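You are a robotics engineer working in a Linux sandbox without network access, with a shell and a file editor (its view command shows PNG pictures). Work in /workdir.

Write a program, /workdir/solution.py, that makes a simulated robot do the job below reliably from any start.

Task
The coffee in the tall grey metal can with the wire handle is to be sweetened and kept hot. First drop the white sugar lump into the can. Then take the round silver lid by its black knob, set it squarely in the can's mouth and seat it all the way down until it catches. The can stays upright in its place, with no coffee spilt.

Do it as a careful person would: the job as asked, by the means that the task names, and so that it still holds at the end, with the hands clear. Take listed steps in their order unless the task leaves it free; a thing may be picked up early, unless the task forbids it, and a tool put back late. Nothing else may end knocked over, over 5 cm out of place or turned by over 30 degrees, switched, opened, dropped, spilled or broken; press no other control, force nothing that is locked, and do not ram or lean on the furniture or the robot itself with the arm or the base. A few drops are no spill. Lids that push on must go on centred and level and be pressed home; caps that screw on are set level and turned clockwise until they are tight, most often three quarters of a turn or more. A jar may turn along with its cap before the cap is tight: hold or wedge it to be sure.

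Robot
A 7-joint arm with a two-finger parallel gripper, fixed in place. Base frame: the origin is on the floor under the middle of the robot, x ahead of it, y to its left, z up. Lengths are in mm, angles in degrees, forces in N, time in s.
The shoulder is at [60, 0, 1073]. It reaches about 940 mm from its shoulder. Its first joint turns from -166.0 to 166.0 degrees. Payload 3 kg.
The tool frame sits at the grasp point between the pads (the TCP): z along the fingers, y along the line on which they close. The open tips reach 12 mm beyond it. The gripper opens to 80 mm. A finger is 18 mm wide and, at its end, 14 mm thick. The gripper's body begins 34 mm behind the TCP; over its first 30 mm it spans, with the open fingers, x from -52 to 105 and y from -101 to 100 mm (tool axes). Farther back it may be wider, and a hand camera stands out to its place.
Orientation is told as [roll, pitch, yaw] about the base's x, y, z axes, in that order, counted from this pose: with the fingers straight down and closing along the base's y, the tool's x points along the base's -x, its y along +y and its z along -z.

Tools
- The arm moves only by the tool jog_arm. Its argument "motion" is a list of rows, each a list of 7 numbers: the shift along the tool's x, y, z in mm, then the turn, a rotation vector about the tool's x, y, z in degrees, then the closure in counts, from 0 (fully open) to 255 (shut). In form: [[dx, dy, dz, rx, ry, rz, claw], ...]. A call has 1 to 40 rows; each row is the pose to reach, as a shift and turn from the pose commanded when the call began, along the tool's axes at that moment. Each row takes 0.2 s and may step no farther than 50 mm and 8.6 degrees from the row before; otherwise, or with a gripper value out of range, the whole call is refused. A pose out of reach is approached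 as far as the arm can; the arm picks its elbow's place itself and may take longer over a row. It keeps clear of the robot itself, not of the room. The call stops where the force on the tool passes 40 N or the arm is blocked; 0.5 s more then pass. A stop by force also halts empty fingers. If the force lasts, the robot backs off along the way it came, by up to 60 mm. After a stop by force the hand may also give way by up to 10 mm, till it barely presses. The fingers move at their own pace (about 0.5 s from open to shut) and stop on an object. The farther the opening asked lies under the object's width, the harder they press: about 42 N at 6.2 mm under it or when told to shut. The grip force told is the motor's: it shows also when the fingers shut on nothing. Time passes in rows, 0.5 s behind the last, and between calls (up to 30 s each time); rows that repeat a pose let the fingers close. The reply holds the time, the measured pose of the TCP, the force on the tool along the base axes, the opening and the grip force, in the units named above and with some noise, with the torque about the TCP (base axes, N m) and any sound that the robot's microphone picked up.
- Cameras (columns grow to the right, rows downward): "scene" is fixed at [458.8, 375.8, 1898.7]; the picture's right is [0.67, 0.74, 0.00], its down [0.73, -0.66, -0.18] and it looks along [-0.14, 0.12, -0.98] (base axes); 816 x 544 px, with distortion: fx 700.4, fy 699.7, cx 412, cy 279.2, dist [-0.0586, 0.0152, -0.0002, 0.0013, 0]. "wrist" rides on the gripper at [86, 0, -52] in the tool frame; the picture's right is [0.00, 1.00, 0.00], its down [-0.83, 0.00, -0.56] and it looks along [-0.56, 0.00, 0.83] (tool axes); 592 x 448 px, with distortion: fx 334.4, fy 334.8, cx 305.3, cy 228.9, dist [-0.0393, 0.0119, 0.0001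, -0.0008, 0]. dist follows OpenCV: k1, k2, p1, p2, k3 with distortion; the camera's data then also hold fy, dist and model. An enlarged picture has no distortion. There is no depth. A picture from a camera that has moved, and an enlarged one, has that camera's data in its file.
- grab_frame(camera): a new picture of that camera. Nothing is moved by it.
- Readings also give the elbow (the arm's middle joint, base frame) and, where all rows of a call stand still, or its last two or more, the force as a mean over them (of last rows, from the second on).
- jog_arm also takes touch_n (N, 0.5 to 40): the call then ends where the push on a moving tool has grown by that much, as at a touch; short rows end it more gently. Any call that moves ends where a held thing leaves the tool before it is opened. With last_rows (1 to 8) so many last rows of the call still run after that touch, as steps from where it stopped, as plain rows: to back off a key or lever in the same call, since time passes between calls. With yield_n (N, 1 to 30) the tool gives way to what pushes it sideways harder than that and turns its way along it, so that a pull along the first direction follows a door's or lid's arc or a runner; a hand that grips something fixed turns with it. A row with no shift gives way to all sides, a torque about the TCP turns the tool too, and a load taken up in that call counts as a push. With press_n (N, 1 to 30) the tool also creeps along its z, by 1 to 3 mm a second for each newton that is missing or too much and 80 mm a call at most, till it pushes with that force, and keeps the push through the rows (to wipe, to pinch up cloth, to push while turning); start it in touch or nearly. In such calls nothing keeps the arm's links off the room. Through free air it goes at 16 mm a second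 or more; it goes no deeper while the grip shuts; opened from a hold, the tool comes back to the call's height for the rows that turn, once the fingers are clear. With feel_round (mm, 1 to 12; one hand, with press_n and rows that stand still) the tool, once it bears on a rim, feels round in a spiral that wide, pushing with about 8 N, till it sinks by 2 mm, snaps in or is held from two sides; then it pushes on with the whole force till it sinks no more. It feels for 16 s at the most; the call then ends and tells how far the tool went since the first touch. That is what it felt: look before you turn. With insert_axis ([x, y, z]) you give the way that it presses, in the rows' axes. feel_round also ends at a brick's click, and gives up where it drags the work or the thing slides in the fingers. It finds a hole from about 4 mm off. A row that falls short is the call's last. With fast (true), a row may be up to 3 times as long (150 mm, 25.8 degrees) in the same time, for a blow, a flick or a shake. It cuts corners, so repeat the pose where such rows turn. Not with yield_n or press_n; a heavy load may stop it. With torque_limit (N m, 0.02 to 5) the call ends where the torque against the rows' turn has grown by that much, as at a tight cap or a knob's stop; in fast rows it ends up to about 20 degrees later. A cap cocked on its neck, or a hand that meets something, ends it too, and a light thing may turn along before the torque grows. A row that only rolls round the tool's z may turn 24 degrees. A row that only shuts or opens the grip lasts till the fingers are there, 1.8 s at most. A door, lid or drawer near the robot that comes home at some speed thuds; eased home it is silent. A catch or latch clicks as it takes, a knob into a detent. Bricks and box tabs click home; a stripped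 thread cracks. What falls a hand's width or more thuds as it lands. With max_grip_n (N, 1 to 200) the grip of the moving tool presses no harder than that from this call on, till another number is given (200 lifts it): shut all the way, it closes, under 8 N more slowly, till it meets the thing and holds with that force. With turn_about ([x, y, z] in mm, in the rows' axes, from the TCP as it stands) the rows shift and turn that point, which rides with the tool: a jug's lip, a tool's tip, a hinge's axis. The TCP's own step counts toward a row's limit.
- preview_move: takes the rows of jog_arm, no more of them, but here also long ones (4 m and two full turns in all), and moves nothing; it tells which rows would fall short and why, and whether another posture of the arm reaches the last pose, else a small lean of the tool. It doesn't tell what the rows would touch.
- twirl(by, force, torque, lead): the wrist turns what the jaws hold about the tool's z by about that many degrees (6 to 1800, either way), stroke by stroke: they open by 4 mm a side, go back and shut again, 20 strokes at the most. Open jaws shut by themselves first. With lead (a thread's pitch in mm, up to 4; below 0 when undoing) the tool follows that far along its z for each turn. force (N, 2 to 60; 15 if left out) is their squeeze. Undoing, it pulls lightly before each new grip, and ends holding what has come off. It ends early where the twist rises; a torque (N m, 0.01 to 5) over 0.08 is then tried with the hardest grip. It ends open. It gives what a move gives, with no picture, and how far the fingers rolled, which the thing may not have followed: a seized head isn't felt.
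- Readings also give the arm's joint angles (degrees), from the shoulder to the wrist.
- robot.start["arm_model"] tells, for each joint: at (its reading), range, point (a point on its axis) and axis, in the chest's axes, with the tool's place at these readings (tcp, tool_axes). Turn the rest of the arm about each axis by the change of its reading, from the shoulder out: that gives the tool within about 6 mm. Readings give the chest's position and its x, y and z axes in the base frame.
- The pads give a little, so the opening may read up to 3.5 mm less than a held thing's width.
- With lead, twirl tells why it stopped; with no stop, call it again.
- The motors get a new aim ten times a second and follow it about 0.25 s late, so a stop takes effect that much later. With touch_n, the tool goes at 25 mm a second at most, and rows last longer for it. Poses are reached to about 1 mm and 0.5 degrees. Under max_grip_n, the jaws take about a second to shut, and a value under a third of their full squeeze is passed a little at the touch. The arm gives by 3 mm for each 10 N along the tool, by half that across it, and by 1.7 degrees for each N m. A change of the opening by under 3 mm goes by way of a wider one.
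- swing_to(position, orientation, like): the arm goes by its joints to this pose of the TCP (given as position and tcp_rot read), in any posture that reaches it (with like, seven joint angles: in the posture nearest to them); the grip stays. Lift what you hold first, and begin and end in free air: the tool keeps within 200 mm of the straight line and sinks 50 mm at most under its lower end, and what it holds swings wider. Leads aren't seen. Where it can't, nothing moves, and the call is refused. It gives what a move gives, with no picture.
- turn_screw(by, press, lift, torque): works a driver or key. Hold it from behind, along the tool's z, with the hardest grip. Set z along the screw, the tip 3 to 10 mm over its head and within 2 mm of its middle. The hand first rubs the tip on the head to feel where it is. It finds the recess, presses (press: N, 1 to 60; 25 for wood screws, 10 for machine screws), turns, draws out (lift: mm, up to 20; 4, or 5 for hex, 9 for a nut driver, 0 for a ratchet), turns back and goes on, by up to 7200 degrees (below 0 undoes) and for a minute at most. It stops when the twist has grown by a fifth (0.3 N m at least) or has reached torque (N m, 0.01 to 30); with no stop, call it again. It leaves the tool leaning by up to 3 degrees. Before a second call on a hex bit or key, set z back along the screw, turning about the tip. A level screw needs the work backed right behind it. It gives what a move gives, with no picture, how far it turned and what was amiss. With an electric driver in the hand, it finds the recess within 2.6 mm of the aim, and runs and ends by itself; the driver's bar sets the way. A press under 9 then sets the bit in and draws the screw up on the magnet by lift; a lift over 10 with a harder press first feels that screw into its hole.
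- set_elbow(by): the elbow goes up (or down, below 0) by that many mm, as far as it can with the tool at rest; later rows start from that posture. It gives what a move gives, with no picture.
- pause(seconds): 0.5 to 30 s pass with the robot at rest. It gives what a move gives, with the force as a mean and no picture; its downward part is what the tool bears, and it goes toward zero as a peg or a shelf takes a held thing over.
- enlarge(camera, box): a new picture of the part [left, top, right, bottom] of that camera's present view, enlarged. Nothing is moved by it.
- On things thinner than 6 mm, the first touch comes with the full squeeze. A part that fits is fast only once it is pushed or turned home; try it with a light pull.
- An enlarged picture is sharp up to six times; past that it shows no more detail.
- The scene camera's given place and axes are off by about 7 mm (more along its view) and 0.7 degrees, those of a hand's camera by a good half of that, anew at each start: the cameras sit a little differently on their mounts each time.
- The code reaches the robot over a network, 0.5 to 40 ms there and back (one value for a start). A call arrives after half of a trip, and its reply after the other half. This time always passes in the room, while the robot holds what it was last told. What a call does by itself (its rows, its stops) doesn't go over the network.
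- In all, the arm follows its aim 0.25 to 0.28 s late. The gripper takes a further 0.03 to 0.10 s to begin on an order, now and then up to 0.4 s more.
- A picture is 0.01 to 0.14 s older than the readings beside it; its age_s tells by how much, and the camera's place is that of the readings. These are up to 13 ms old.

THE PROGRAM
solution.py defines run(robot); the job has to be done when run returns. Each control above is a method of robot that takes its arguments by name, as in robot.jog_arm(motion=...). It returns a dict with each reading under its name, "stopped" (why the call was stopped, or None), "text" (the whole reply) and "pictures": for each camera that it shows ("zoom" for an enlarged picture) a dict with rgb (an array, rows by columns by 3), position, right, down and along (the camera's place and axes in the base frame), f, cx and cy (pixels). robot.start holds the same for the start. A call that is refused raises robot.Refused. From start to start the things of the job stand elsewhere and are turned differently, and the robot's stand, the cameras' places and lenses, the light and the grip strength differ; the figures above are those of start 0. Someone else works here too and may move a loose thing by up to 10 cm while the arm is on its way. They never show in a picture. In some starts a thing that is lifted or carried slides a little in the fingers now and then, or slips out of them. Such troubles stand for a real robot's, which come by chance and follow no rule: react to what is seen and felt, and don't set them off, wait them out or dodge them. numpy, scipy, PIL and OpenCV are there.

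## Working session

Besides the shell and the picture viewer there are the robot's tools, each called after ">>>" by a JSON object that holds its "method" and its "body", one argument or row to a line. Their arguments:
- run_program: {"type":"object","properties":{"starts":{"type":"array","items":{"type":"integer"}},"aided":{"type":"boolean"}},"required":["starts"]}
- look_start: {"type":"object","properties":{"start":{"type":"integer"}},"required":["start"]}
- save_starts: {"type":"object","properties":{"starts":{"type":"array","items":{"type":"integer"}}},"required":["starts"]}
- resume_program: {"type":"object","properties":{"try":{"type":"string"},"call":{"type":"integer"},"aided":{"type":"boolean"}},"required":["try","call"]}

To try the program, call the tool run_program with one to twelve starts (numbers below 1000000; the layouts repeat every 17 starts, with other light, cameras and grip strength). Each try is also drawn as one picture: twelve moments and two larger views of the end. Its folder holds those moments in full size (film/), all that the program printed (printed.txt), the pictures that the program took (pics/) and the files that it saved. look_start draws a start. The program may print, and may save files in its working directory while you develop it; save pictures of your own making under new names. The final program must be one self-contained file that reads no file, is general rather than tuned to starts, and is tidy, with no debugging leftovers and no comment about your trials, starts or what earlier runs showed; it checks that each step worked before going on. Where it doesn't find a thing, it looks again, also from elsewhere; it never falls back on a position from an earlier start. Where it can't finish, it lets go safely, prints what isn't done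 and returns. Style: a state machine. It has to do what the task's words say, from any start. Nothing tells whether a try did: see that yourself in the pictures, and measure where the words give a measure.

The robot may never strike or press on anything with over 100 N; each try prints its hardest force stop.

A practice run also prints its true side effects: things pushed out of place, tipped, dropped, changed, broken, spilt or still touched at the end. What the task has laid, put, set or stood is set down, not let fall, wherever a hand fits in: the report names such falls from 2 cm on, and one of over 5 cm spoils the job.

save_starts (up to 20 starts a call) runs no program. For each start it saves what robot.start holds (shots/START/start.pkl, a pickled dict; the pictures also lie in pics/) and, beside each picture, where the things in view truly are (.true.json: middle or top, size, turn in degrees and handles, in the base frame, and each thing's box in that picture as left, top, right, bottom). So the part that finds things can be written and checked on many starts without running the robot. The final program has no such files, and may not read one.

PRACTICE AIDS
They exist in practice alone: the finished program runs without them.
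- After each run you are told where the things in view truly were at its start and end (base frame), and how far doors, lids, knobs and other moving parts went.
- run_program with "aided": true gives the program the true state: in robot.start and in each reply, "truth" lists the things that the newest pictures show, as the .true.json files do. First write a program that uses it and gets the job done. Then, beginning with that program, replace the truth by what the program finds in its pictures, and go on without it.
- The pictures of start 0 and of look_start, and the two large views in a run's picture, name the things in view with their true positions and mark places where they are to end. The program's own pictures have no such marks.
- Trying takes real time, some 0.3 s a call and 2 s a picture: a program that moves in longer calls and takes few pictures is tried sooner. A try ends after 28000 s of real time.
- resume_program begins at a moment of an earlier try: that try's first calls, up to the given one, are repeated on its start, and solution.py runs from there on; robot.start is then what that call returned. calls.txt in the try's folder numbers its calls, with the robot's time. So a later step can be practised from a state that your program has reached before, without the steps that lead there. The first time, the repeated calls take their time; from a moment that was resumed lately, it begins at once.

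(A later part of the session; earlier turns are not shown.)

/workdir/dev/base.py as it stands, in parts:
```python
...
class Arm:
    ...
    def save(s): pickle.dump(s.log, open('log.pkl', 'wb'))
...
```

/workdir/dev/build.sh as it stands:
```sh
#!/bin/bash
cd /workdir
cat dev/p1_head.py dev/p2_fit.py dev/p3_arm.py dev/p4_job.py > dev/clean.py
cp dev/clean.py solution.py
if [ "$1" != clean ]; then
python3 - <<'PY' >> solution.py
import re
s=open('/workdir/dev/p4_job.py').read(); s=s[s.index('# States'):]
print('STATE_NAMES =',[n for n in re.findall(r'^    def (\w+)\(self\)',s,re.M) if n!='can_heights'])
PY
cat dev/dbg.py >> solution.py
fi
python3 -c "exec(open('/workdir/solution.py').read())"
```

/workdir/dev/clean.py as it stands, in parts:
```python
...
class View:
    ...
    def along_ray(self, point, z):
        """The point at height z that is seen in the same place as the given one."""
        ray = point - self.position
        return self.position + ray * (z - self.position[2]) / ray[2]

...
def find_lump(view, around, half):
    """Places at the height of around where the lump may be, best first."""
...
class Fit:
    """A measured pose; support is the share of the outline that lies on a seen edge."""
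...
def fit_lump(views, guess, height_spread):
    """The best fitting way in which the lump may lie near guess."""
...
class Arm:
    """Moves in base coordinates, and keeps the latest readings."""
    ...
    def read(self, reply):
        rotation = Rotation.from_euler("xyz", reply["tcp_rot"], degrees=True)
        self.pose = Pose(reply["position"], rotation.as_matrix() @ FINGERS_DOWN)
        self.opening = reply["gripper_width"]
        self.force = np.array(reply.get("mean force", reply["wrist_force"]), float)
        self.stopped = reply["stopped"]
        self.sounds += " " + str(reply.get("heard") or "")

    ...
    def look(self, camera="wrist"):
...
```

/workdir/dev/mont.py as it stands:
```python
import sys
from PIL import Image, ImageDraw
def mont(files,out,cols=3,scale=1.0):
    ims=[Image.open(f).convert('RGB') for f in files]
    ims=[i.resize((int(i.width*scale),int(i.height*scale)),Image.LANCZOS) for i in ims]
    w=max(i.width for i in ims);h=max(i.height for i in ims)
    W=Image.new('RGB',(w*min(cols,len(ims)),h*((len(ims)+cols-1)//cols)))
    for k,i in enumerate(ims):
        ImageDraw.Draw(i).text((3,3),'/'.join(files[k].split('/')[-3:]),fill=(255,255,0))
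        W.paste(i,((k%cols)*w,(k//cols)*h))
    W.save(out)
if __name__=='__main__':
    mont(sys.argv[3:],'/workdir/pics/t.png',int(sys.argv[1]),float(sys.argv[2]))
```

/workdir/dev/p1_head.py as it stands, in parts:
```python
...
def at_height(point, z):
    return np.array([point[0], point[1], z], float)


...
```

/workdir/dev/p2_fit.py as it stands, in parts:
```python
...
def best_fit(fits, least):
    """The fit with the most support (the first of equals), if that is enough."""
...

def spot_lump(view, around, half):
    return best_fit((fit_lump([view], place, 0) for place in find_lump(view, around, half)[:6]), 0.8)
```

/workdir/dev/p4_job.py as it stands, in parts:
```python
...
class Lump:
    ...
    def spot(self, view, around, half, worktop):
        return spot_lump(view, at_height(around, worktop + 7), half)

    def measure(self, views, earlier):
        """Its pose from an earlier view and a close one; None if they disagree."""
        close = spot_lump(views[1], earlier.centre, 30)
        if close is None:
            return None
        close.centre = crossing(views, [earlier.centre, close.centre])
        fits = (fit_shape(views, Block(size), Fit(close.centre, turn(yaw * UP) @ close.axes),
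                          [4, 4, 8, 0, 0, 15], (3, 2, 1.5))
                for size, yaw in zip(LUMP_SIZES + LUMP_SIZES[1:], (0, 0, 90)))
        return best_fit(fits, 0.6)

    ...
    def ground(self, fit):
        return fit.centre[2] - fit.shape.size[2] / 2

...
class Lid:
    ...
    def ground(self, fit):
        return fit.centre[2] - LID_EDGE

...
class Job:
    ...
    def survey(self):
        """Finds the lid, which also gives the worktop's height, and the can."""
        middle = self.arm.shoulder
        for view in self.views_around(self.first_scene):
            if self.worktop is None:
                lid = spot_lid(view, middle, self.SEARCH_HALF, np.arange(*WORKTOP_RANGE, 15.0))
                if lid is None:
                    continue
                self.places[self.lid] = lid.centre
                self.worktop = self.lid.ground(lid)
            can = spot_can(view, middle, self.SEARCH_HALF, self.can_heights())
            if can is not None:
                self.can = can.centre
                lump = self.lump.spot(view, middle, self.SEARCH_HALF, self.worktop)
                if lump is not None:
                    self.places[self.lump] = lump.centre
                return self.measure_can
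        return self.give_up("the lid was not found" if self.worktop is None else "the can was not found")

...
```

```bash
cd /workdir; ls runs/009_start0 runs/009_start0/pics; head -50 runs/009_start0/printed.txt
```

```text
runs/009_start0:
calls.txt
film
film.png
log.pkl
pics
printed.txt
solution.py

runs/009_start0/pics:
000_scene.json
000_scene.png
000_wrist.json
000_wrist.png
003_wrist.json
003_wrist.png
005_wrist.json
005_wrist.png
007_wrist.json
007_wrist.png
010_wrist.json
010_wrist.png
012_wrist.json
012_wrist.png
015_wrist.json
015_wrist.png
018_wrist.json
018_wrist.png
021_wrist.json
021_wrist.png
024_wrist.json
024_wrist.png
027_wrist.json
027_wrist.png
030_wrist.json
030_wrist.png
033_wrist.json
033_wrist.png
036_wrist.json
036_wrist.png
039_wrist.json
039_wrist.png
042_wrist.json
042_wrist.png
045_wrist.json
045_wrist.png
048_wrist.json
048_wrist.png
051_wrist.json
051_wrist.png
054_wrist.json
054_wrist.png
057_wrist.json
057_wrist.png
060_wrist.json
060_wrist.png
063_wrist.json
063_wrist.png
066_wrist.json
066_wrist.png
069_wrist.json
069_wrist.png
STATE survey sugar lump worktop None can None
    spot_lid -> Fit([353.3 681.4 867. ] yaw 0.0 tilt 0.0 sup 1.00)
    spot_can -> Fit([ 520.2  512.2 1084.7] yaw 0.0 tilt 0.0 sup 0.99)
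    spot_lump -> Fit([236.3 587.4 870. ] yaw 37.3 tilt 0.0 sup 1.00)
STATE measure_can sugar lump worktop 861.0 can [ 520.2  512.2 1084.7]
  #1 jog_arm 12  t=6.1 p=[502.7, 494.8, 1168.4] r=[0.0, -0.1, 48.0] F=[0.4, 0.19, 0.37] w=80.2 g=0.0
  #2 grab_frame {'camera': 'wrist'} 
    spot_can -> Fit([ 517.7  510.8 1081.2] yaw 0.0 tilt 0.0 sup 0.88)
  #3 jog_arm 6  t=8.0 p=[494.0, 485.3, 1150.0] r=[0.0, -27.8, 48.0] F=[-0.04, 0.08, -0.01] w=80.2 g=0.0
  #4 grab_frame {'camera': 'wrist'} 
  #5 jog_arm 10  t=10.6 p=[517.9, 510.8, 1148.9] r=[-0.1, 0.3, -6.8] F=[0.08, -0.23, -0.02] w=80.2 g=0.0
  #6 grab_frame {'camera': 'wrist'} 
  #7 jog_arm 16  t=14.3 p=[517.9, 511.2, 1149.2] r=[0.1, 0.1, 103.2] F=[-0.04, 0.06, 0.1] w=80.2 g=0.1
  #8 grab_frame {'camera': 'wrist'} 
    fit_shape -> Fit([ 523.4  511.4 1082.2] yaw 0.0 tilt 0.0 sup 0.70 mount [-3.69, 3.9, 1.46, -0.04, -0.05, -0.09])
STATE look_down sugar lump worktop 858.4 can [ 523.4  511.4 1082.2]
  #9 jog_arm 10  t=17.0 p=[222.5, 543.8, 1156.6] r=[-0.1, -0.2, 73.2] F=[-0.32, 0.25, -0.19] w=80.2 g=0.0
  #10 grab_frame {'camera': 'wrist'} 
    spot_lid -> Fit([353.2 676.3 857.1] yaw -0.0 tilt 0.5 sup 1.00)
    spot_lump -> Fit([237.6 577.9 865.4] yaw 41.0 tilt 0.0 sup 1.00)
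    choose_grasp -> (41.02367766716473, 0)
STATE reach sugar lump worktop 858.4 can [ 523.4  511.4 1082.2]
  #11 jog_arm 13  t=20.5 p=[237.3, 577.7, 923.3] r=[-0.1, 0.1, 41.2] F=[0.11, 0.27, -0.11] w=33.8 g=0.1
  #12 grab_frame {'camera': 'wrist'} 
    spot_lump -> None
    measure -> None
STATE look_down sugar lump worktop 858.4 can [ 523.4  511.4 1082.2]
  #13 jog_arm 8  t=22.9 p=[236.6, 576.9, 1157.0] r=[-0.1, 0.1, 41.2] F=[-0.03, -0.45, 0.47] w=33.8 g=0.0
  #14 jog_arm 6  t=24.6 p=[223.5, 534.5, 1156.2] r=[0.0, -0.1, 72.9] F=[0.04, -0.23, 0.11] w=79.9 g=0.1
  #15 grab_frame {'camera': 'wrist'} 
    spot_lid -> Fit([353.3 675.5 857.7] yaw -0.0 tilt 0.4 sup 1.00)
    spot_lump -> Fit([237.9 577.3 865.4] yaw 41.0 tilt 0.0 sup 1.00)
    choose_grasp -> (41.019649098321985, 0)
STATE reach sugar lump worktop 858.4 can [ 523.4  511.4 1082.2]
  #16 jog_arm 12  t=27.9 p=[236.6, 577.7, 923.1] r=[-0.2, 0.1, 41.1] F=[0.08, 0.32, -0.27] w=33.7 g=0.0
  #17 grab_frame {'camera': 'wrist'} 
    spot_lump -> None
    measure -> None
STATE look_down sugar lump worktop 858.4 can [ 523.4  511.4 1082.2]
  #18 jog_arm 8  t=30.3 p=[237.4, 578.0, 1158.4] r=[-0.1, 0.0, 41.1] F=[-0.17, -0.38, 0.65] w=33.7 g=0.0
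  #19 jog_arm 6  t=32.0 p=[224.2, 534.8, 1157.3] r=[-0.1, 0.0, 72.7] F=[-0.23, -0.12, -0.14] w=79.7 g=0.1
  #20 grab_frame {'camera': 'wrist'} 
    spot_lid -> Fit([353.1 675.7 857.9] yaw -0.0 tilt 0.4 sup 1.00)
    spot_lump -> Fit([237.9 577.6 865.4] yaw 41.8 tilt 0.0 sup 1.00)
    choose_grasp -> (41.81174999879165, 0)
STATE reach sugar lump worktop 858.4 can [ 523.4  511.4 1082.2]
  #21 jog_arm 12  t=35.3 p=[237.5, 577.8, 924.2] r=[-0.2, 0.1, 41.9] F=[0.08, 0.41, -0.82] w=34.0 g=0.0
  #22 grab_frame {'camera': 'wrist'} 
    spot_lump -> None
    measure -> None
```

```bash
cd /workdir; python3 dev/mont.py 2 1 runs/009_start0/pics/012_wrist.png runs/009_start0/pics/015_wrist.png runs/009_start0/pics/010_wrist.png runs/009_start0/pics/003_wrist.png; ls runs/009_start0/pics | wc -l; cat runs/009_start0/calls.txt | head -20
```

```text
52
1 6.1 s jog_arm
2 6.1 s grab_frame
3 8.0 s jog_arm
4 8.0 s grab_frame
5 10.6 s jog_arm
6 10.6 s grab_frame
7 14.3 s jog_arm
8 14.3 s grab_frame
9 17.0 s jog_arm
10 17.0 s grab_frame
11 20.5 s jog_arm
12 20.5 s grab_frame
13 22.9 s jog_arm
14 24.6 s jog_arm
15 24.6 s grab_frame
16 27.9 s jog_arm
17 27.9 s grab_frame
18 30.3 s jog_arm
19 32.0 s jog_arm
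20 32.0 s grab_frame
```

View /workdir/pics/t.png

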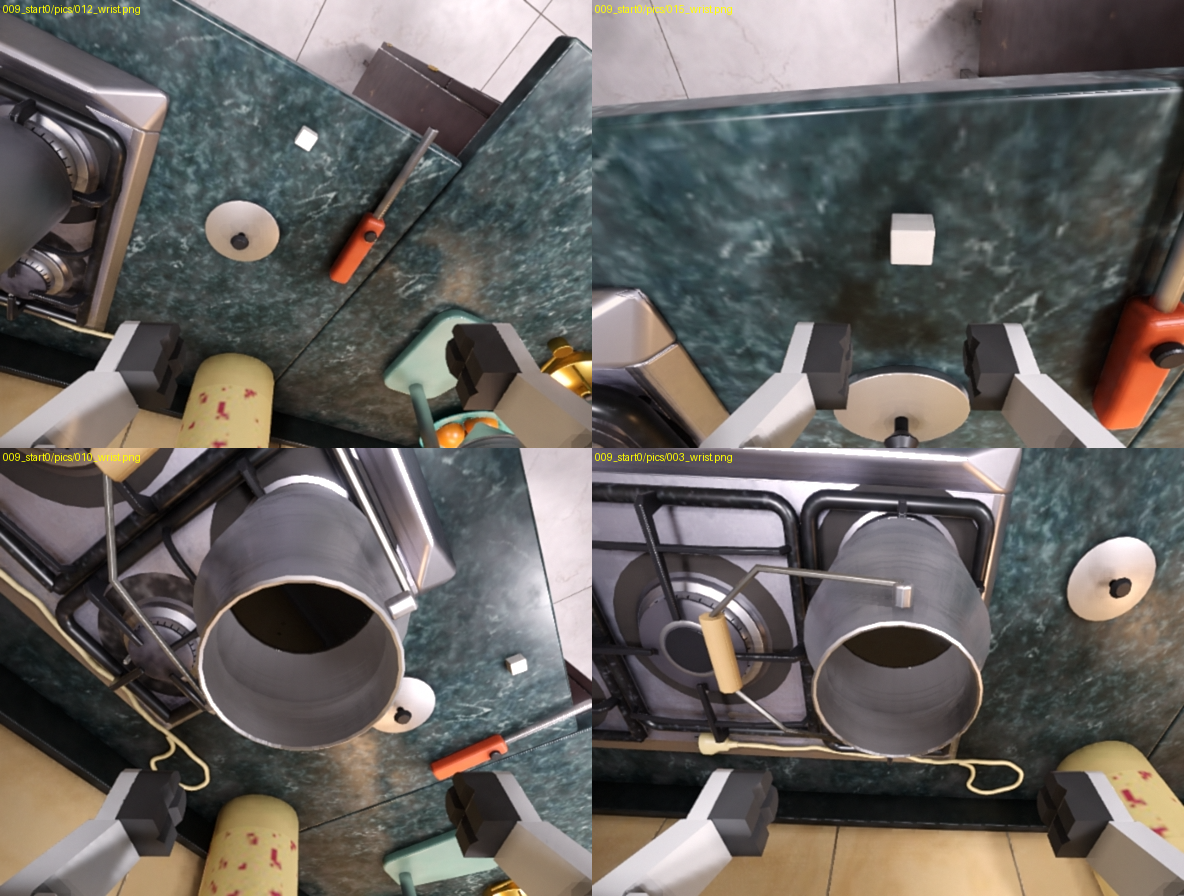

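```bash
cd /workdir; cat > dev/off.py <<'E'
import pickle,sys
exec(open('/workdir/dev/clean.py').read())
np.set_printoptions(suppress=True, precision=2, linewidth=200)
def fm(v):
    return None if v is None else f"Fit({v.centre} yaw {v.yaw:.1f} tilt {v.tilt:.1f} sup {v.support:.2f} {getattr(v.shape,'size','')})"
class Fake:
    def __init__(s,log): s.start=log[0][2]; s.log=log; s.n=0
    def grab_frame(s,camera): return s.log[s.n][2]
def load(run):
    import glob
    return pickle.load(open(glob.glob(f'/workdir/runs/{run}*/log.pkl')[0],'rb'))
def view_at(log,n,mount):
    r=Fake(log); arm=Arm(r); arm.mount=np.array(mount,float)
    for k in range(1,n):
        if 'position' in log[k][2]: arm.read(log[k][2])
    r.n=n
    return arm.look(log[n][1]['camera']),arm
E
cat > dev/t1.py <<'E'
exec(open('/workdir/dev/off.py').read())
log=load('009'); m=[-3.69, 3.9, 1.46, -0.04, -0.05, -0.09]
v0,_=view_at(log,10,m); v1,_=view_at(log,12,m)
for z in (865.4,857):
    a=v0.along_ray(np.array([237.6,577.9,865.4]),z)
    print(z,a)
    c=find_lump(v1,a,30); print(c)
    for p in c[:2]:
        print(fm(fit_lump([v1],p,0)), fm(fit_lump([v1],p,8)))
E
python3 dev/t1.py; cat shots/0/pics/000_scene.true.json | python3 -c "
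import json,sys
for t in json.load(sys.stdin):
    print(t)" | head -20
```

```text
865.4 [237.6 577.9 865.4]
[array([237.6, 576.4, 865.4])]
Fit([235.76 577.51 865.4 ] yaw 43.4 tilt 0.0 sup 0.59 [18. 18. 14.]) Fit([239.55 581.67 856.25] yaw 39.9 tilt 0.0 sup 1.00 [18. 18. 14.])
857 [238.46 580.69 857.  ]
[array([239.46, 581.19, 857.  ])]
Fit([239.22 581.27 857.  ] yaw 39.4 tilt 0.0 sup 1.00 [18. 18. 14.]) Fit([239.68 581.81 855.99] yaw 39.8 tilt 0.0 sup 1.00 [18. 18. 14.])
time_s
things
```

```bash
cd /workdir; python3 - <<'E'
import re
p='dev/p2_fit.py'; s=open(p).read()
s=s.replace('''def spot_lump(view, around, half):
    return best_fit((fit_lump([view], place, 0) for place in find_lump(view, around, half)[:6]), 0.8)
''','''def spot_lump(view, around, half, height_spread):
    fits = (fit_lump([view], place, height_spread) for place in find_lump(view, around, half)[:6])
    return best_fit(fits, 0.8)
''')
open(p,'w').write(s)
p='dev/p4_job.py'; s=open(p).read()
s=s.replace('''        return spot_lump(view, at_height(around, worktop + 7), half)
''','''        for rise, spread in ((7, 0), (30, 20), (65, 20)):
            fit = spot_lump(view, at_height(around, worktop + rise), half, spread)
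            if fit is not None:
                return fit
        return None
''')
s=s.replace("close = spot_lump(views[1], earlier.centre, 30)","close = spot_lump(views[1], earlier.centre, 30, 15)")
s=s.replace('''            self.places[self.lid] = lid.centre
        fit = lid if''','''            self.places[self.lid] = lid.centre
            if self.thing is self.lump:
                self.worktop = self.lid.ground(lid)
        fit = lid if''')
open(p,'w').write(s)
E
dev/build.sh
```

```text
(no output)
```

>>> {"method": "run_program", "body": {
  "starts": [0]
}}

```text
start 0: the program ran to its end; ended at 77 s after 52 calls; force stops 0; side effects: none; picture: runs/010_start0/film.png
truly, at the start (base frame, mm): sugar lump middle [238.0, 582.0, 857.0], turned -140.0 degrees; milk can middle [523.0, 512.0, 997.0], turned -135.0 degrees; milk can bail middle [590.0, 445.0, 1048.0], turned to -100.0 degrees (shut -100.0, open 0.0)
truly, at the end (base frame, mm): milk can middle [523.0, 513.0, 997.0], turned -136.0 degrees; milk can lid middle [523.0, 513.0, 1098.0], turned -148.0 degrees; milk can bail middle [589.0, 445.0, 1048.0], turned to -100.0 degrees (shut -100.0, open 0.0); medium ring knob middle [519.0, 335.0, 876.0], turned to 0.0 degrees (shut 0.0, open 170.0)
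truly, parts that move: milk can bail turns from -100 (shut) to 0 (open) degrees: -100 at the start, -100 to -100 on the way, -100 at the end; medium ring knob turns from 0 (shut) to 170 (open) degrees: 0 at the start, 0 to 0 on the way, 0 at the end; large ring knob turns from 0 (shut) to 170 (open) degrees: 0 at the start, 0 to 0 on the way, 0 at the end; wok ring knob turns from 0 (shut) to 170 (open) degrees: 0 at the start, 0 to 0 on the way, 0 at the end; lighter button slides from 0 (shut) to 4 (open) mm: -0 at the start, -0 to -0 on the way, -0 at the end; crockery cupboard right drawer slides from 0 (shut) to 359 (open) mm: 0 at the start, 0 to 0 on the way, 0 at the end; pot cupboard left door turns from 0 (shut) to 100 (open) degrees: 0 at the start, 0 to 0 on the way, 0 at the end; flask pump slides from 0 (shut) to 22 (open) mm: -0 at the start, -0 to -0 on the way, -0 at the end
4
  #35 grab_frame {'camera': 'wrist'} 
    see_held_lid -> Fit([ 525.4  509.2 1153.2] yaw -11.7 tilt 8.9 sup 0.68)
    fit_shape -> Fit([ 523.4  511.3 1082.3] yaw 0.0 tilt 0.0 sup 1.00)
STATE align_lid lid worktop 851.8 can [ 523.4  511.3 1082.3]
  #36 jog_arm 5  t=57.2 p=[523.2, 511.3, 1125.3] r=[6.6, 6.3, 47.9] F=[-0.2, -0.3, -0.4] w=21.4 g=41.3
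  #37 jog_arm 3  t=58.4 p=[525.1, 513.7, 1124.2] r=[6.1, 6.3, 48.3] F=[-0.07, -0.07, -0.31] w=21.4 g=41.2
  #38 jog_arm 3  t=59.5 p=[523.9, 514.1, 1125.7] r=[6.4, 6.0, 48.1] F=[0.03, -0.09, -0.13] w=21.4 g=41.3
  #39 jog_arm 3  t=60.6 p=[523.8, 512.8, 1124.6] r=[6.4, 6.0, 48.1] F=[-0.07, -0.33, -0.56] w=21.4 g=41.0
  #40 grab_frame {'camera': 'wrist'} 
    see_held_lid -> Fit([ 523.8  509.9 1107.1] yaw -10.3 tilt 6.2 sup 0.77)
  #41 jog_arm 3  t=62.0 p=[524.1, 511.1, 1114.7] r=[10.6, 1.8, 48.5] F=[1.36, -1.55, 1.2] w=21.0 g=41.7
  #42 jog_arm 3  t=63.1 p=[523.8, 512.0, 1114.8] r=[10.4, 1.7, 48.5] F=[1.46, -2.77, 3.07] w=21.0 g=40.8
  #43 jog_arm 3  t=64.2 p=[523.6, 512.2, 1114.8] r=[10.6, 1.6, 48.0] F=[0.87, -3.17, 3.76] w=21.0 g=41.4
  #44 jog_arm 3  t=65.3 p=[523.4, 511.9, 1114.4] r=[10.8, 1.5, 48.5] F=[0.66, -3.12, 4.64] w=21.0 g=41.2
  #45 grab_frame {'camera': 'wrist'} 
    see_held_lid -> Fit([ 523.5  511.7 1094.8] yaw -10.3 tilt 0.9 sup 0.70)
STATE press_lid lid worktop 851.8 can [ 523.4  511.3 1082.3]
  #46 jog_arm 5 {'touch_n': 3.0} t=66.5 p=[522.4, 513.0, 1112.0] r=[10.8, 1.7, 48.5] F=[-0.8, -1.0, -1.5] w=21.1 g=40.1 heard: snap stopped in row 2: the force on the tool changed by as much as was asked; the commanded pose now lies on the row's line, as far along as the tool got
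  #47 jog_arm 12 {'press_n': 20} t=69.4 p=[522.3, 512.9, 1111.9] r=[11.3, 1.0, 48.4] F=[0.18, -5.5, 16.97] w=21.1 g=40.2
  #48 jog_arm 8 {'press_n': 2} t=71.6 p=[522.6, 513.2, 1111.9] r=[11.4, 1.5, 48.6] F=[-1.25, -2.17, 4.37] w=21.1 g=40.2
STATE release_lid lid worktop 851.8 can [ 523.4  511.3 1082.3]
  #49 jog_arm 2  t=72.7 p=[523.1, 513.2, 1110.6] r=[11.3, 2.0, 48.6] F=[0.03, -0.31, 1.88] w=46.0 g=0.1
  #50 jog_arm 4  t=74.0 p=[523.2, 515.2, 1154.7] r=[11.4, 2.0, 48.6] F=[0.05, 0.01, 0.51] w=46.0 g=0.0
  #51 grab_frame {'camera': 'wrist'} 
    fit_shape -> Fit([ 523.3  512.6 1089.3] yaw 0.0 tilt 0.5 sup 0.88)
STATE withdraw lid worktop 851.8 can [ 523.4  511.3 1082.3]
  #52 jog_arm 11  t=76.8 p=[244.7, 358.3, 1214.7] r=[0.2, 0.2, 62.8] F=[-0.55, -0.52, -0.18] w=46.0 g=0.0
Done: the sugar is in the coffee and the lid has caught.
```

```bash
cd /workdir; cat runs/010_start0/printed.txt | cut -c1-220 | sed -n 16,75p; ls runs/010_start0/pics/*.png
```

```text
STATE look_down sugar lump worktop 858.5 can [ 523.4  511.5 1082.3]
  #9 jog_arm 10  t=17.0 p=[222.3, 543.6, 1156.5] r=[-0.2, -0.1, 73.3] F=[-0.89, 0.3, 0.05] w=80.2 g=0.1
  #10 grab_frame {'camera': 'wrist'} 
    spot_lid -> Fit([353.6 676.1 857.8] yaw -0.0 tilt 0.5 sup 1.00)
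    spot_lump -> Fit([238.7 580.5 858.8] yaw 40.8 tilt 0.0 sup 1.00)
    choose_grasp -> (40.77995571214503, 0)
STATE reach sugar lump worktop 851.8 can [ 523.4  511.5 1082.3]
  #11 jog_arm 14  t=20.7 p=[239.1, 580.9, 917.6] r=[-0.2, 0.1, 40.7] F=[0.16, 0.33, -0.69] w=33.8 g=0.0
  #12 grab_frame {'camera': 'wrist'} 
    spot_lump -> Fit([239.6 582.1 856.3] yaw 40.1 tilt 0.0 sup 1.00)
    measure -> Fit([238.9 581.4 857.4] yaw 39.9 tilt 0.0 sup 1.00)
  #13 jog_arm 13 {'touch_n': 3.0} t=24.0 p=[239.2, 580.6, 864.8] r=[-0.2, 0.1, 40.2] F=[0.0, 0.02, -0.28] w=33.8 g=0.1
  #14 grab_frame {'camera': 'wrist'} 
    confirm -> Fit([240.1 582.6 856.6] yaw 39.9 tilt 0.0 sup 1.00)
  #15 jog_arm 3 {'touch_n': 3.0} t=25.1 p=[239.8, 582.7, 864.0] r=[0.3, 0.1, 39.7] F=[-0.24, 0.13, 0.14] w=33.8 g=0.2
  #16 grab_frame {'camera': 'wrist'} 
    confirm -> Fit([240.2 582.5 856.6] yaw 40.0 tilt 0.0 sup 1.00)
STATE grasp sugar lump worktop 851.8 can [ 523.4  511.5 1082.3]
  #17 jog_arm 2 {'max_grip_n': 15.0} t=27.5 p=[239.8, 582.7, 863.9] r=[0.3, 0.1, 39.7] F=[0.06, -0.05, -0.04] w=17.7 g=13.1
STATE carry sugar lump worktop 851.8 can [ 523.4  511.5 1082.3]
  #18 jog_arm 11  t=30.2 p=[237.9, 582.4, 1156.8] r=[0.3, 0.2, 39.7] F=[0.02, 0.0, 0.52] w=17.7 g=13.1
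  #19 jog_arm 10  t=32.7 p=[524.2, 511.4, 1157.0] r=[0.1, 0.0, 47.2] F=[0.56, 0.01, 0.08] w=17.7 g=13.1
  #20 grab_frame {'camera': 'wrist'} 
    fit_shape -> Fit([ 523.3  511.5 1082.3] yaw 0.0 tilt 0.0 sup 0.97)
STATE drop_lump sugar lump worktop 851.8 can [ 523.3  511.5 1082.3]
  #21 jog_arm 5  t=34.3 p=[523.2, 510.9, 1112.1] r=[0.1, 0.0, 47.7] F=[0.32, -0.23, -0.47] w=17.7 g=13.4
  #22 jog_arm 11 {'touch_n': 3.0} t=37.0 p=[522.1, 509.9, 1069.7] r=[0.1, 0.0, 47.7] F=[0.38, -0.17, -0.05] w=17.7 g=12.9
  #23 jog_arm 2  t=38.1 p=[522.1, 509.9, 1069.7] r=[0.1, 0.0, 47.7] F=[-0.15, -0.32, -0.32] w=27.8 g=0.1
  #24 jog_arm 5  t=39.6 p=[521.8, 508.2, 1157.8] r=[0.1, 0.0, 47.7] F=[-0.13, -0.36, 0.23] w=27.8 g=0.0
  #25 jog_arm 2  t=41.8 p=[521.8, 508.2, 1157.7] r=[0.1, 0.0, 47.7] F=[0.07, 0.01, 0.06] w=0.0 g=30.7
STATE sweeten_done sugar lump worktop 851.8 can [ 523.3  511.5 1082.3]
STATE look_down lid worktop 851.8 can [ 523.3  511.5 1082.3]
  #26 jog_arm 8  t=43.9 p=[336.2, 634.2, 1158.3] r=[0.3, -0.2, 66.2] F=[-0.46, 0.34, -0.07] w=79.8 g=0.2
  #27 grab_frame {'camera': 'wrist'} 
    spot_lid -> Fit([353.8 677.5 857.1] yaw 0.0 tilt 0.3 sup 1.00)
    choose_grasp -> (60, 0)
STATE reach lid worktop 851.8 can [ 523.3  511.5 1082.3]
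  #28 jog_arm 9  t=46.4 p=[354.4, 676.4, 922.2] r=[-0.1, -0.2, 59.5] F=[0.08, 0.58, -0.48] w=46.4 g=0.1
  #29 grab_frame {'camera': 'wrist'} 
    measure -> Fit([353.9 677.9 857.2] yaw 0.0 tilt 0.1 sup 1.00)
  #30 jog_arm 11 {'touch_n': 3.0} t=49.2 p=[354.2, 677.3, 878.3] r=[-0.1, -0.2, 59.5] F=[-0.13, 0.16, -0.07] w=46.0 g=0.0
  #31 grab_frame {'camera': 'wrist'} 
    confirm -> Fit([354.1 678.3 856.9] yaw 0.0 tilt 0.1 sup 0.88)
STATE grasp lid worktop 851.8 can [ 523.3  511.5 1082.3]
  #32 jog_arm 2 {'max_grip_n': 200.0} t=50.9 p=[354.4, 677.4, 878.2] r=[0.2, -0.2, 59.6] F=[0.0, -0.24, 1.33] w=21.4 g=41.3
STATE carry lid worktop 851.8 can [ 523.3  511.5 1082.3]
  #33 jog_arm 10  t=53.4 p=[350.8, 666.7, 1156.6] r=[0.2, -0.1, 59.6] F=[0.18, -0.44, 0.63] w=21.4 g=41.4
  #34 jog_arm 8  t=55.5 p=[522.7, 511.2, 1175.8] r=[-0.1, 0.1, 47.4] F=[0.55, -0.74, -0.3] w=21.4 g=41.4
  #35 grab_frame {'camera': 'wrist'} 
    see_held_lid -> Fit([ 525.4  509.2 1153.2] yaw -11.7 tilt 8.9 sup 0.68)
    fit_shape -> Fit([ 523.4  511.3 1082.3] yaw 0.0 tilt 0.0 sup 1.00)
STATE align_lid lid worktop 851.8 can [ 523.4  511.3 1082.3]
  #36 jog_arm 5  t=57.2 p=[523.2, 511.3, 1125.3] r=[6.6, 6.3, 47.9] F=[-0.2, -0.3, -0.4] w=21.4 g=41.3
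  #37 jog_arm 3  t=58.4 p=[525.1, 513.7, 1124.2] r=[6.1, 6.3, 48.3] F=[-0.07, -0.07, -0.31] w=21.4 g=41.2
  #38 jog_arm 3  t=59.5 p=[523.9, 514.1, 1125.7] r=[6.4, 6.0, 48.1] F=[0.03, -0.09, -0.13] w=21.4 g=41.3
  #39 jog_arm 3  t=60.6 p=[523.8, 512.8, 1124.6] r=[6.4, 6.0, 48.1] F=[-0.07, -0.33, -0.56] w=21.4 g=41.0
  #40 grab_frame {'camera': 'wrist'} 
    see_held_lid -> Fit([ 523.8  509.9 1107.1] yaw -10.3 tilt 6.2 sup 0.77)
  #41 jog_arm 3  t=62.0 p=[524.1, 511.1, 1114.7] r=[10.6, 1.8, 48.5] F=[1.36, -1.55, 1.2] w=21.0 g=41.7
  #42 jog_arm 3  t=63.1 p=[523.8, 512.0, 1114.8] r=[10.4, 1.7, 48.5] F=[1.46, -2.77, 3.07] w=21.0 g=40.8
runs/010_start0/pics/000_scene.png
runs/010_start0/pics/000_wrist.png
runs/010_start0/pics/003_wrist.png
runs/010_start0/pics/005_wrist.png
runs/010_start0/pics/007_wrist.png
runs/010_start0/pics/010_wrist.png
runs/010_start0/pics/012_wrist.png
runs/010_start0/pics/015_wrist.png
runs/010_start0/pics/017_wrist.png
runs/010_start0/pics/019_wrist.png
runs/010_start0/pics/025_wrist.png
runs/010_start0/pics/034_wrist.png
runs/010_start0/pics/036_wrist.png
runs/010_start0/pics/039_wrist.png
runs/010_start0/pics/044_wrist.png
runs/010_start0/pics/050_wrist.png
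runs/010_start0/pics/055_wrist.png
runs/010_start0/pics/063_wrist.png
```

View /workdir/runs/010_start0/film.png

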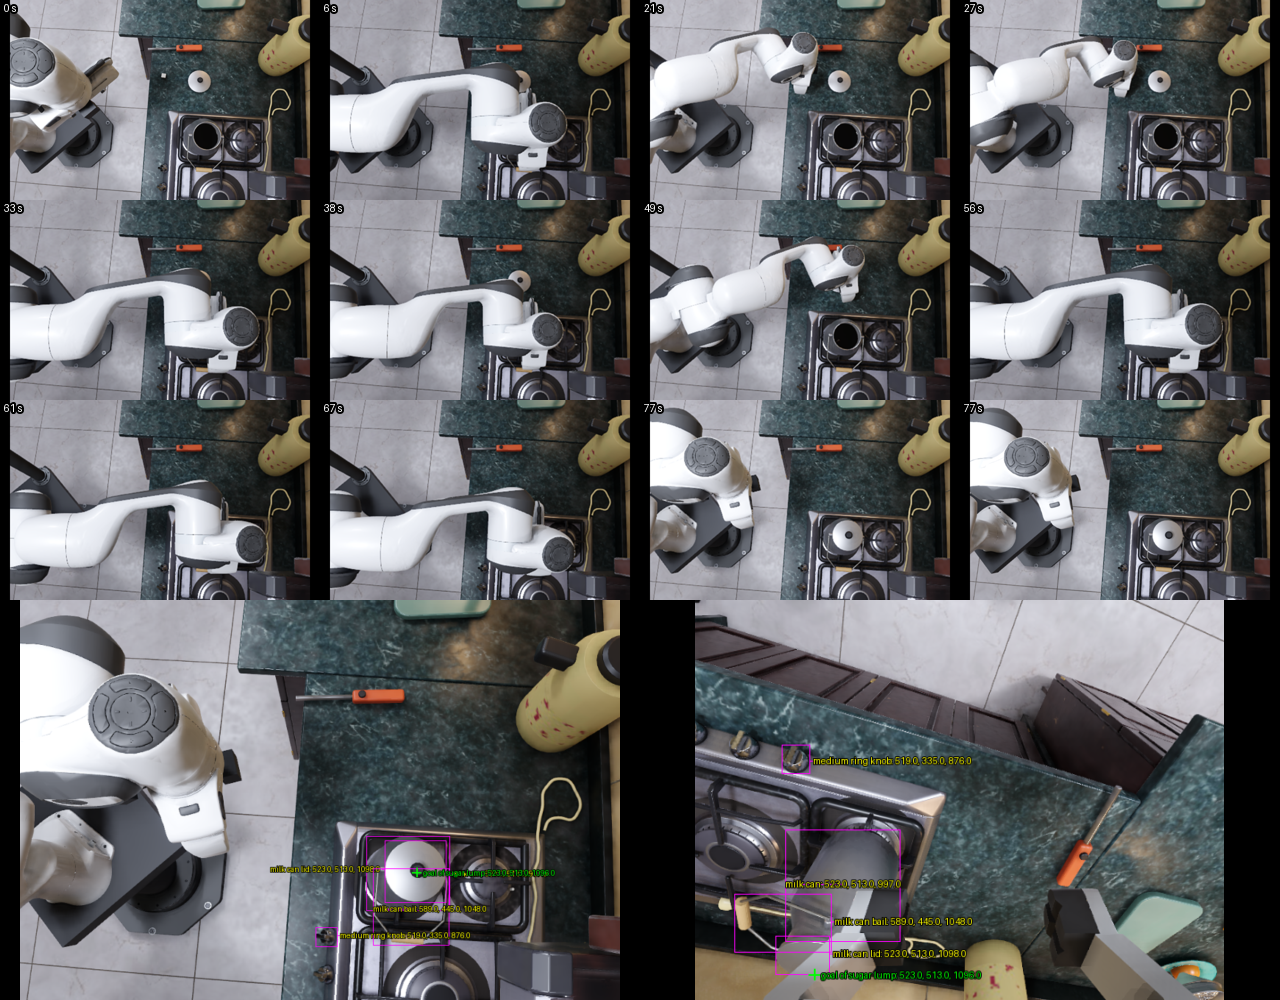

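```bash
cd /workdir; R=runs/010_start0/pics; python3 dev/mont.py 2 1 $R/039_wrist.png $R/044_wrist.png $R/050_wrist.png $R/055_wrist.png
```

```text
(no output)
```

View /workdir/pics/t.png

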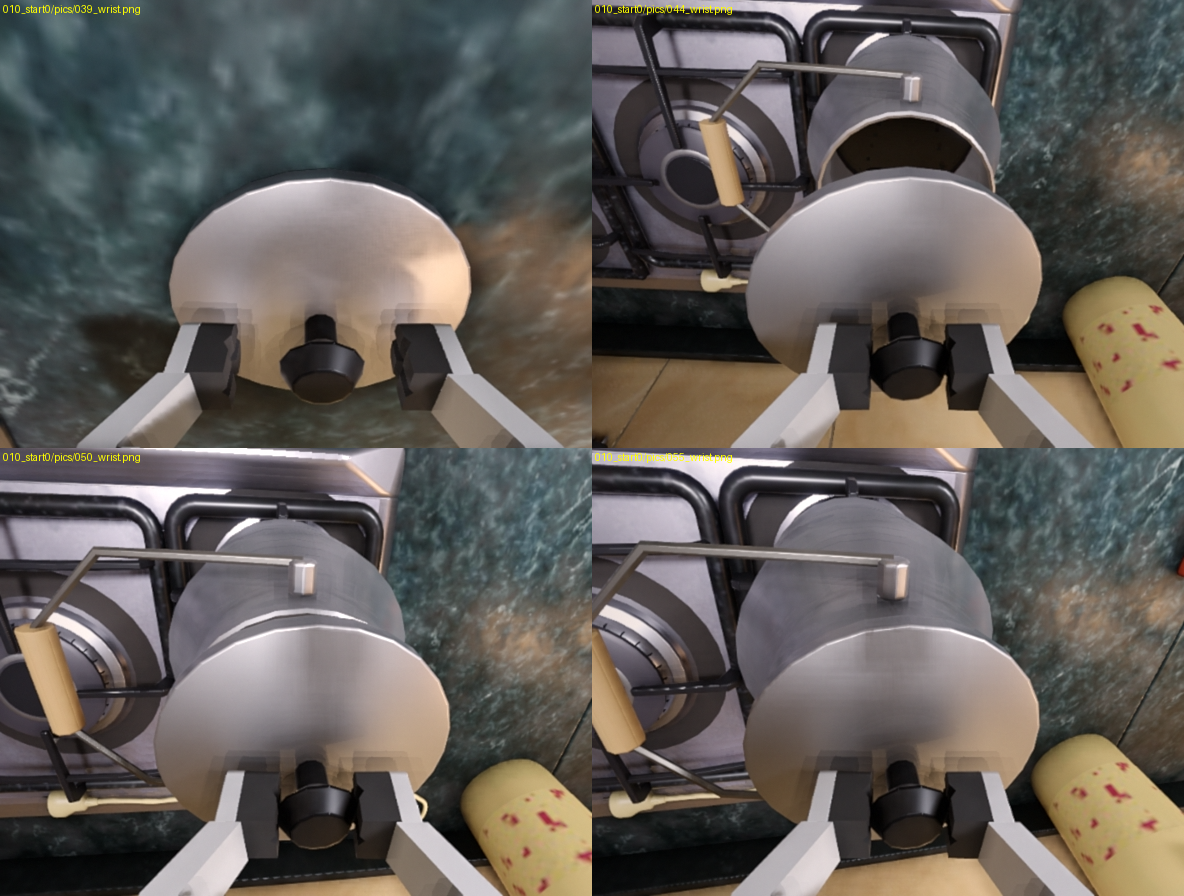

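```bash
cd /workdir; ls runs/004_start0/pics/*.png; python3 - <<'E'
from PIL import Image
import glob
fs=['runs/010_start0/pics/039_wrist.png','runs/010_start0/pics/044_wrist.png','runs/010_start0/pics/055_wrist.png']+sorted(glob.glob('runs/004_start0/pics/*wrist.png'))[-5:-2]
W=Image.new('RGB',(1400,1350))
for k,f in enumerate(fs):
    im=Image.open(f).convert('RGB').crop((180,285,460,435)).resize((700,375),Image.LANCZOS)
    W.paste(im,((k//3)*700,(k%3)*375))
W.crop((0,0,1400,1125)).save('pics/t.png'); print(fs)
E
```

```text
runs/004_start0/pics/000_scene.png
runs/004_start0/pics/000_wrist.png
runs/004_start0/pics/002_wrist.png
runs/004_start0/pics/006_wrist.png
runs/004_start0/pics/010_wrist.png
runs/004_start0/pics/012_wrist.png
runs/004_start0/pics/015_wrist.png
runs/004_start0/pics/018_wrist.png
runs/004_start0/pics/020_wrist.png
runs/004_start0/pics/023_wrist.png
runs/004_start0/pics/029_wrist.png
runs/004_start0/pics/032_wrist.png
runs/004_start0/pics/034_wrist.png
runs/004_start0/pics/036_wrist.png
runs/004_start0/pics/039_wrist.png
runs/004_start0/pics/042_wrist.png
runs/004_start0/pics/062_wrist.png
runs/004_start0/pics/064_wrist.png
runs/004_start0/pics/066_wrist.png
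runs/004_start0/pics/068_wrist.png
runs/004_start0/pics/069_zoom.png
['runs/010_start0/pics/039_wrist.png', 'runs/010_start0/pics/044_wrist.png', 'runs/010_start0/pics/055_wrist.png', 'runs/004_start0/pics/042_wrist.png', 'runs/004_start0/pics/062_wrist.png', 'runs/004_start0/pics/064_wrist.png']
```

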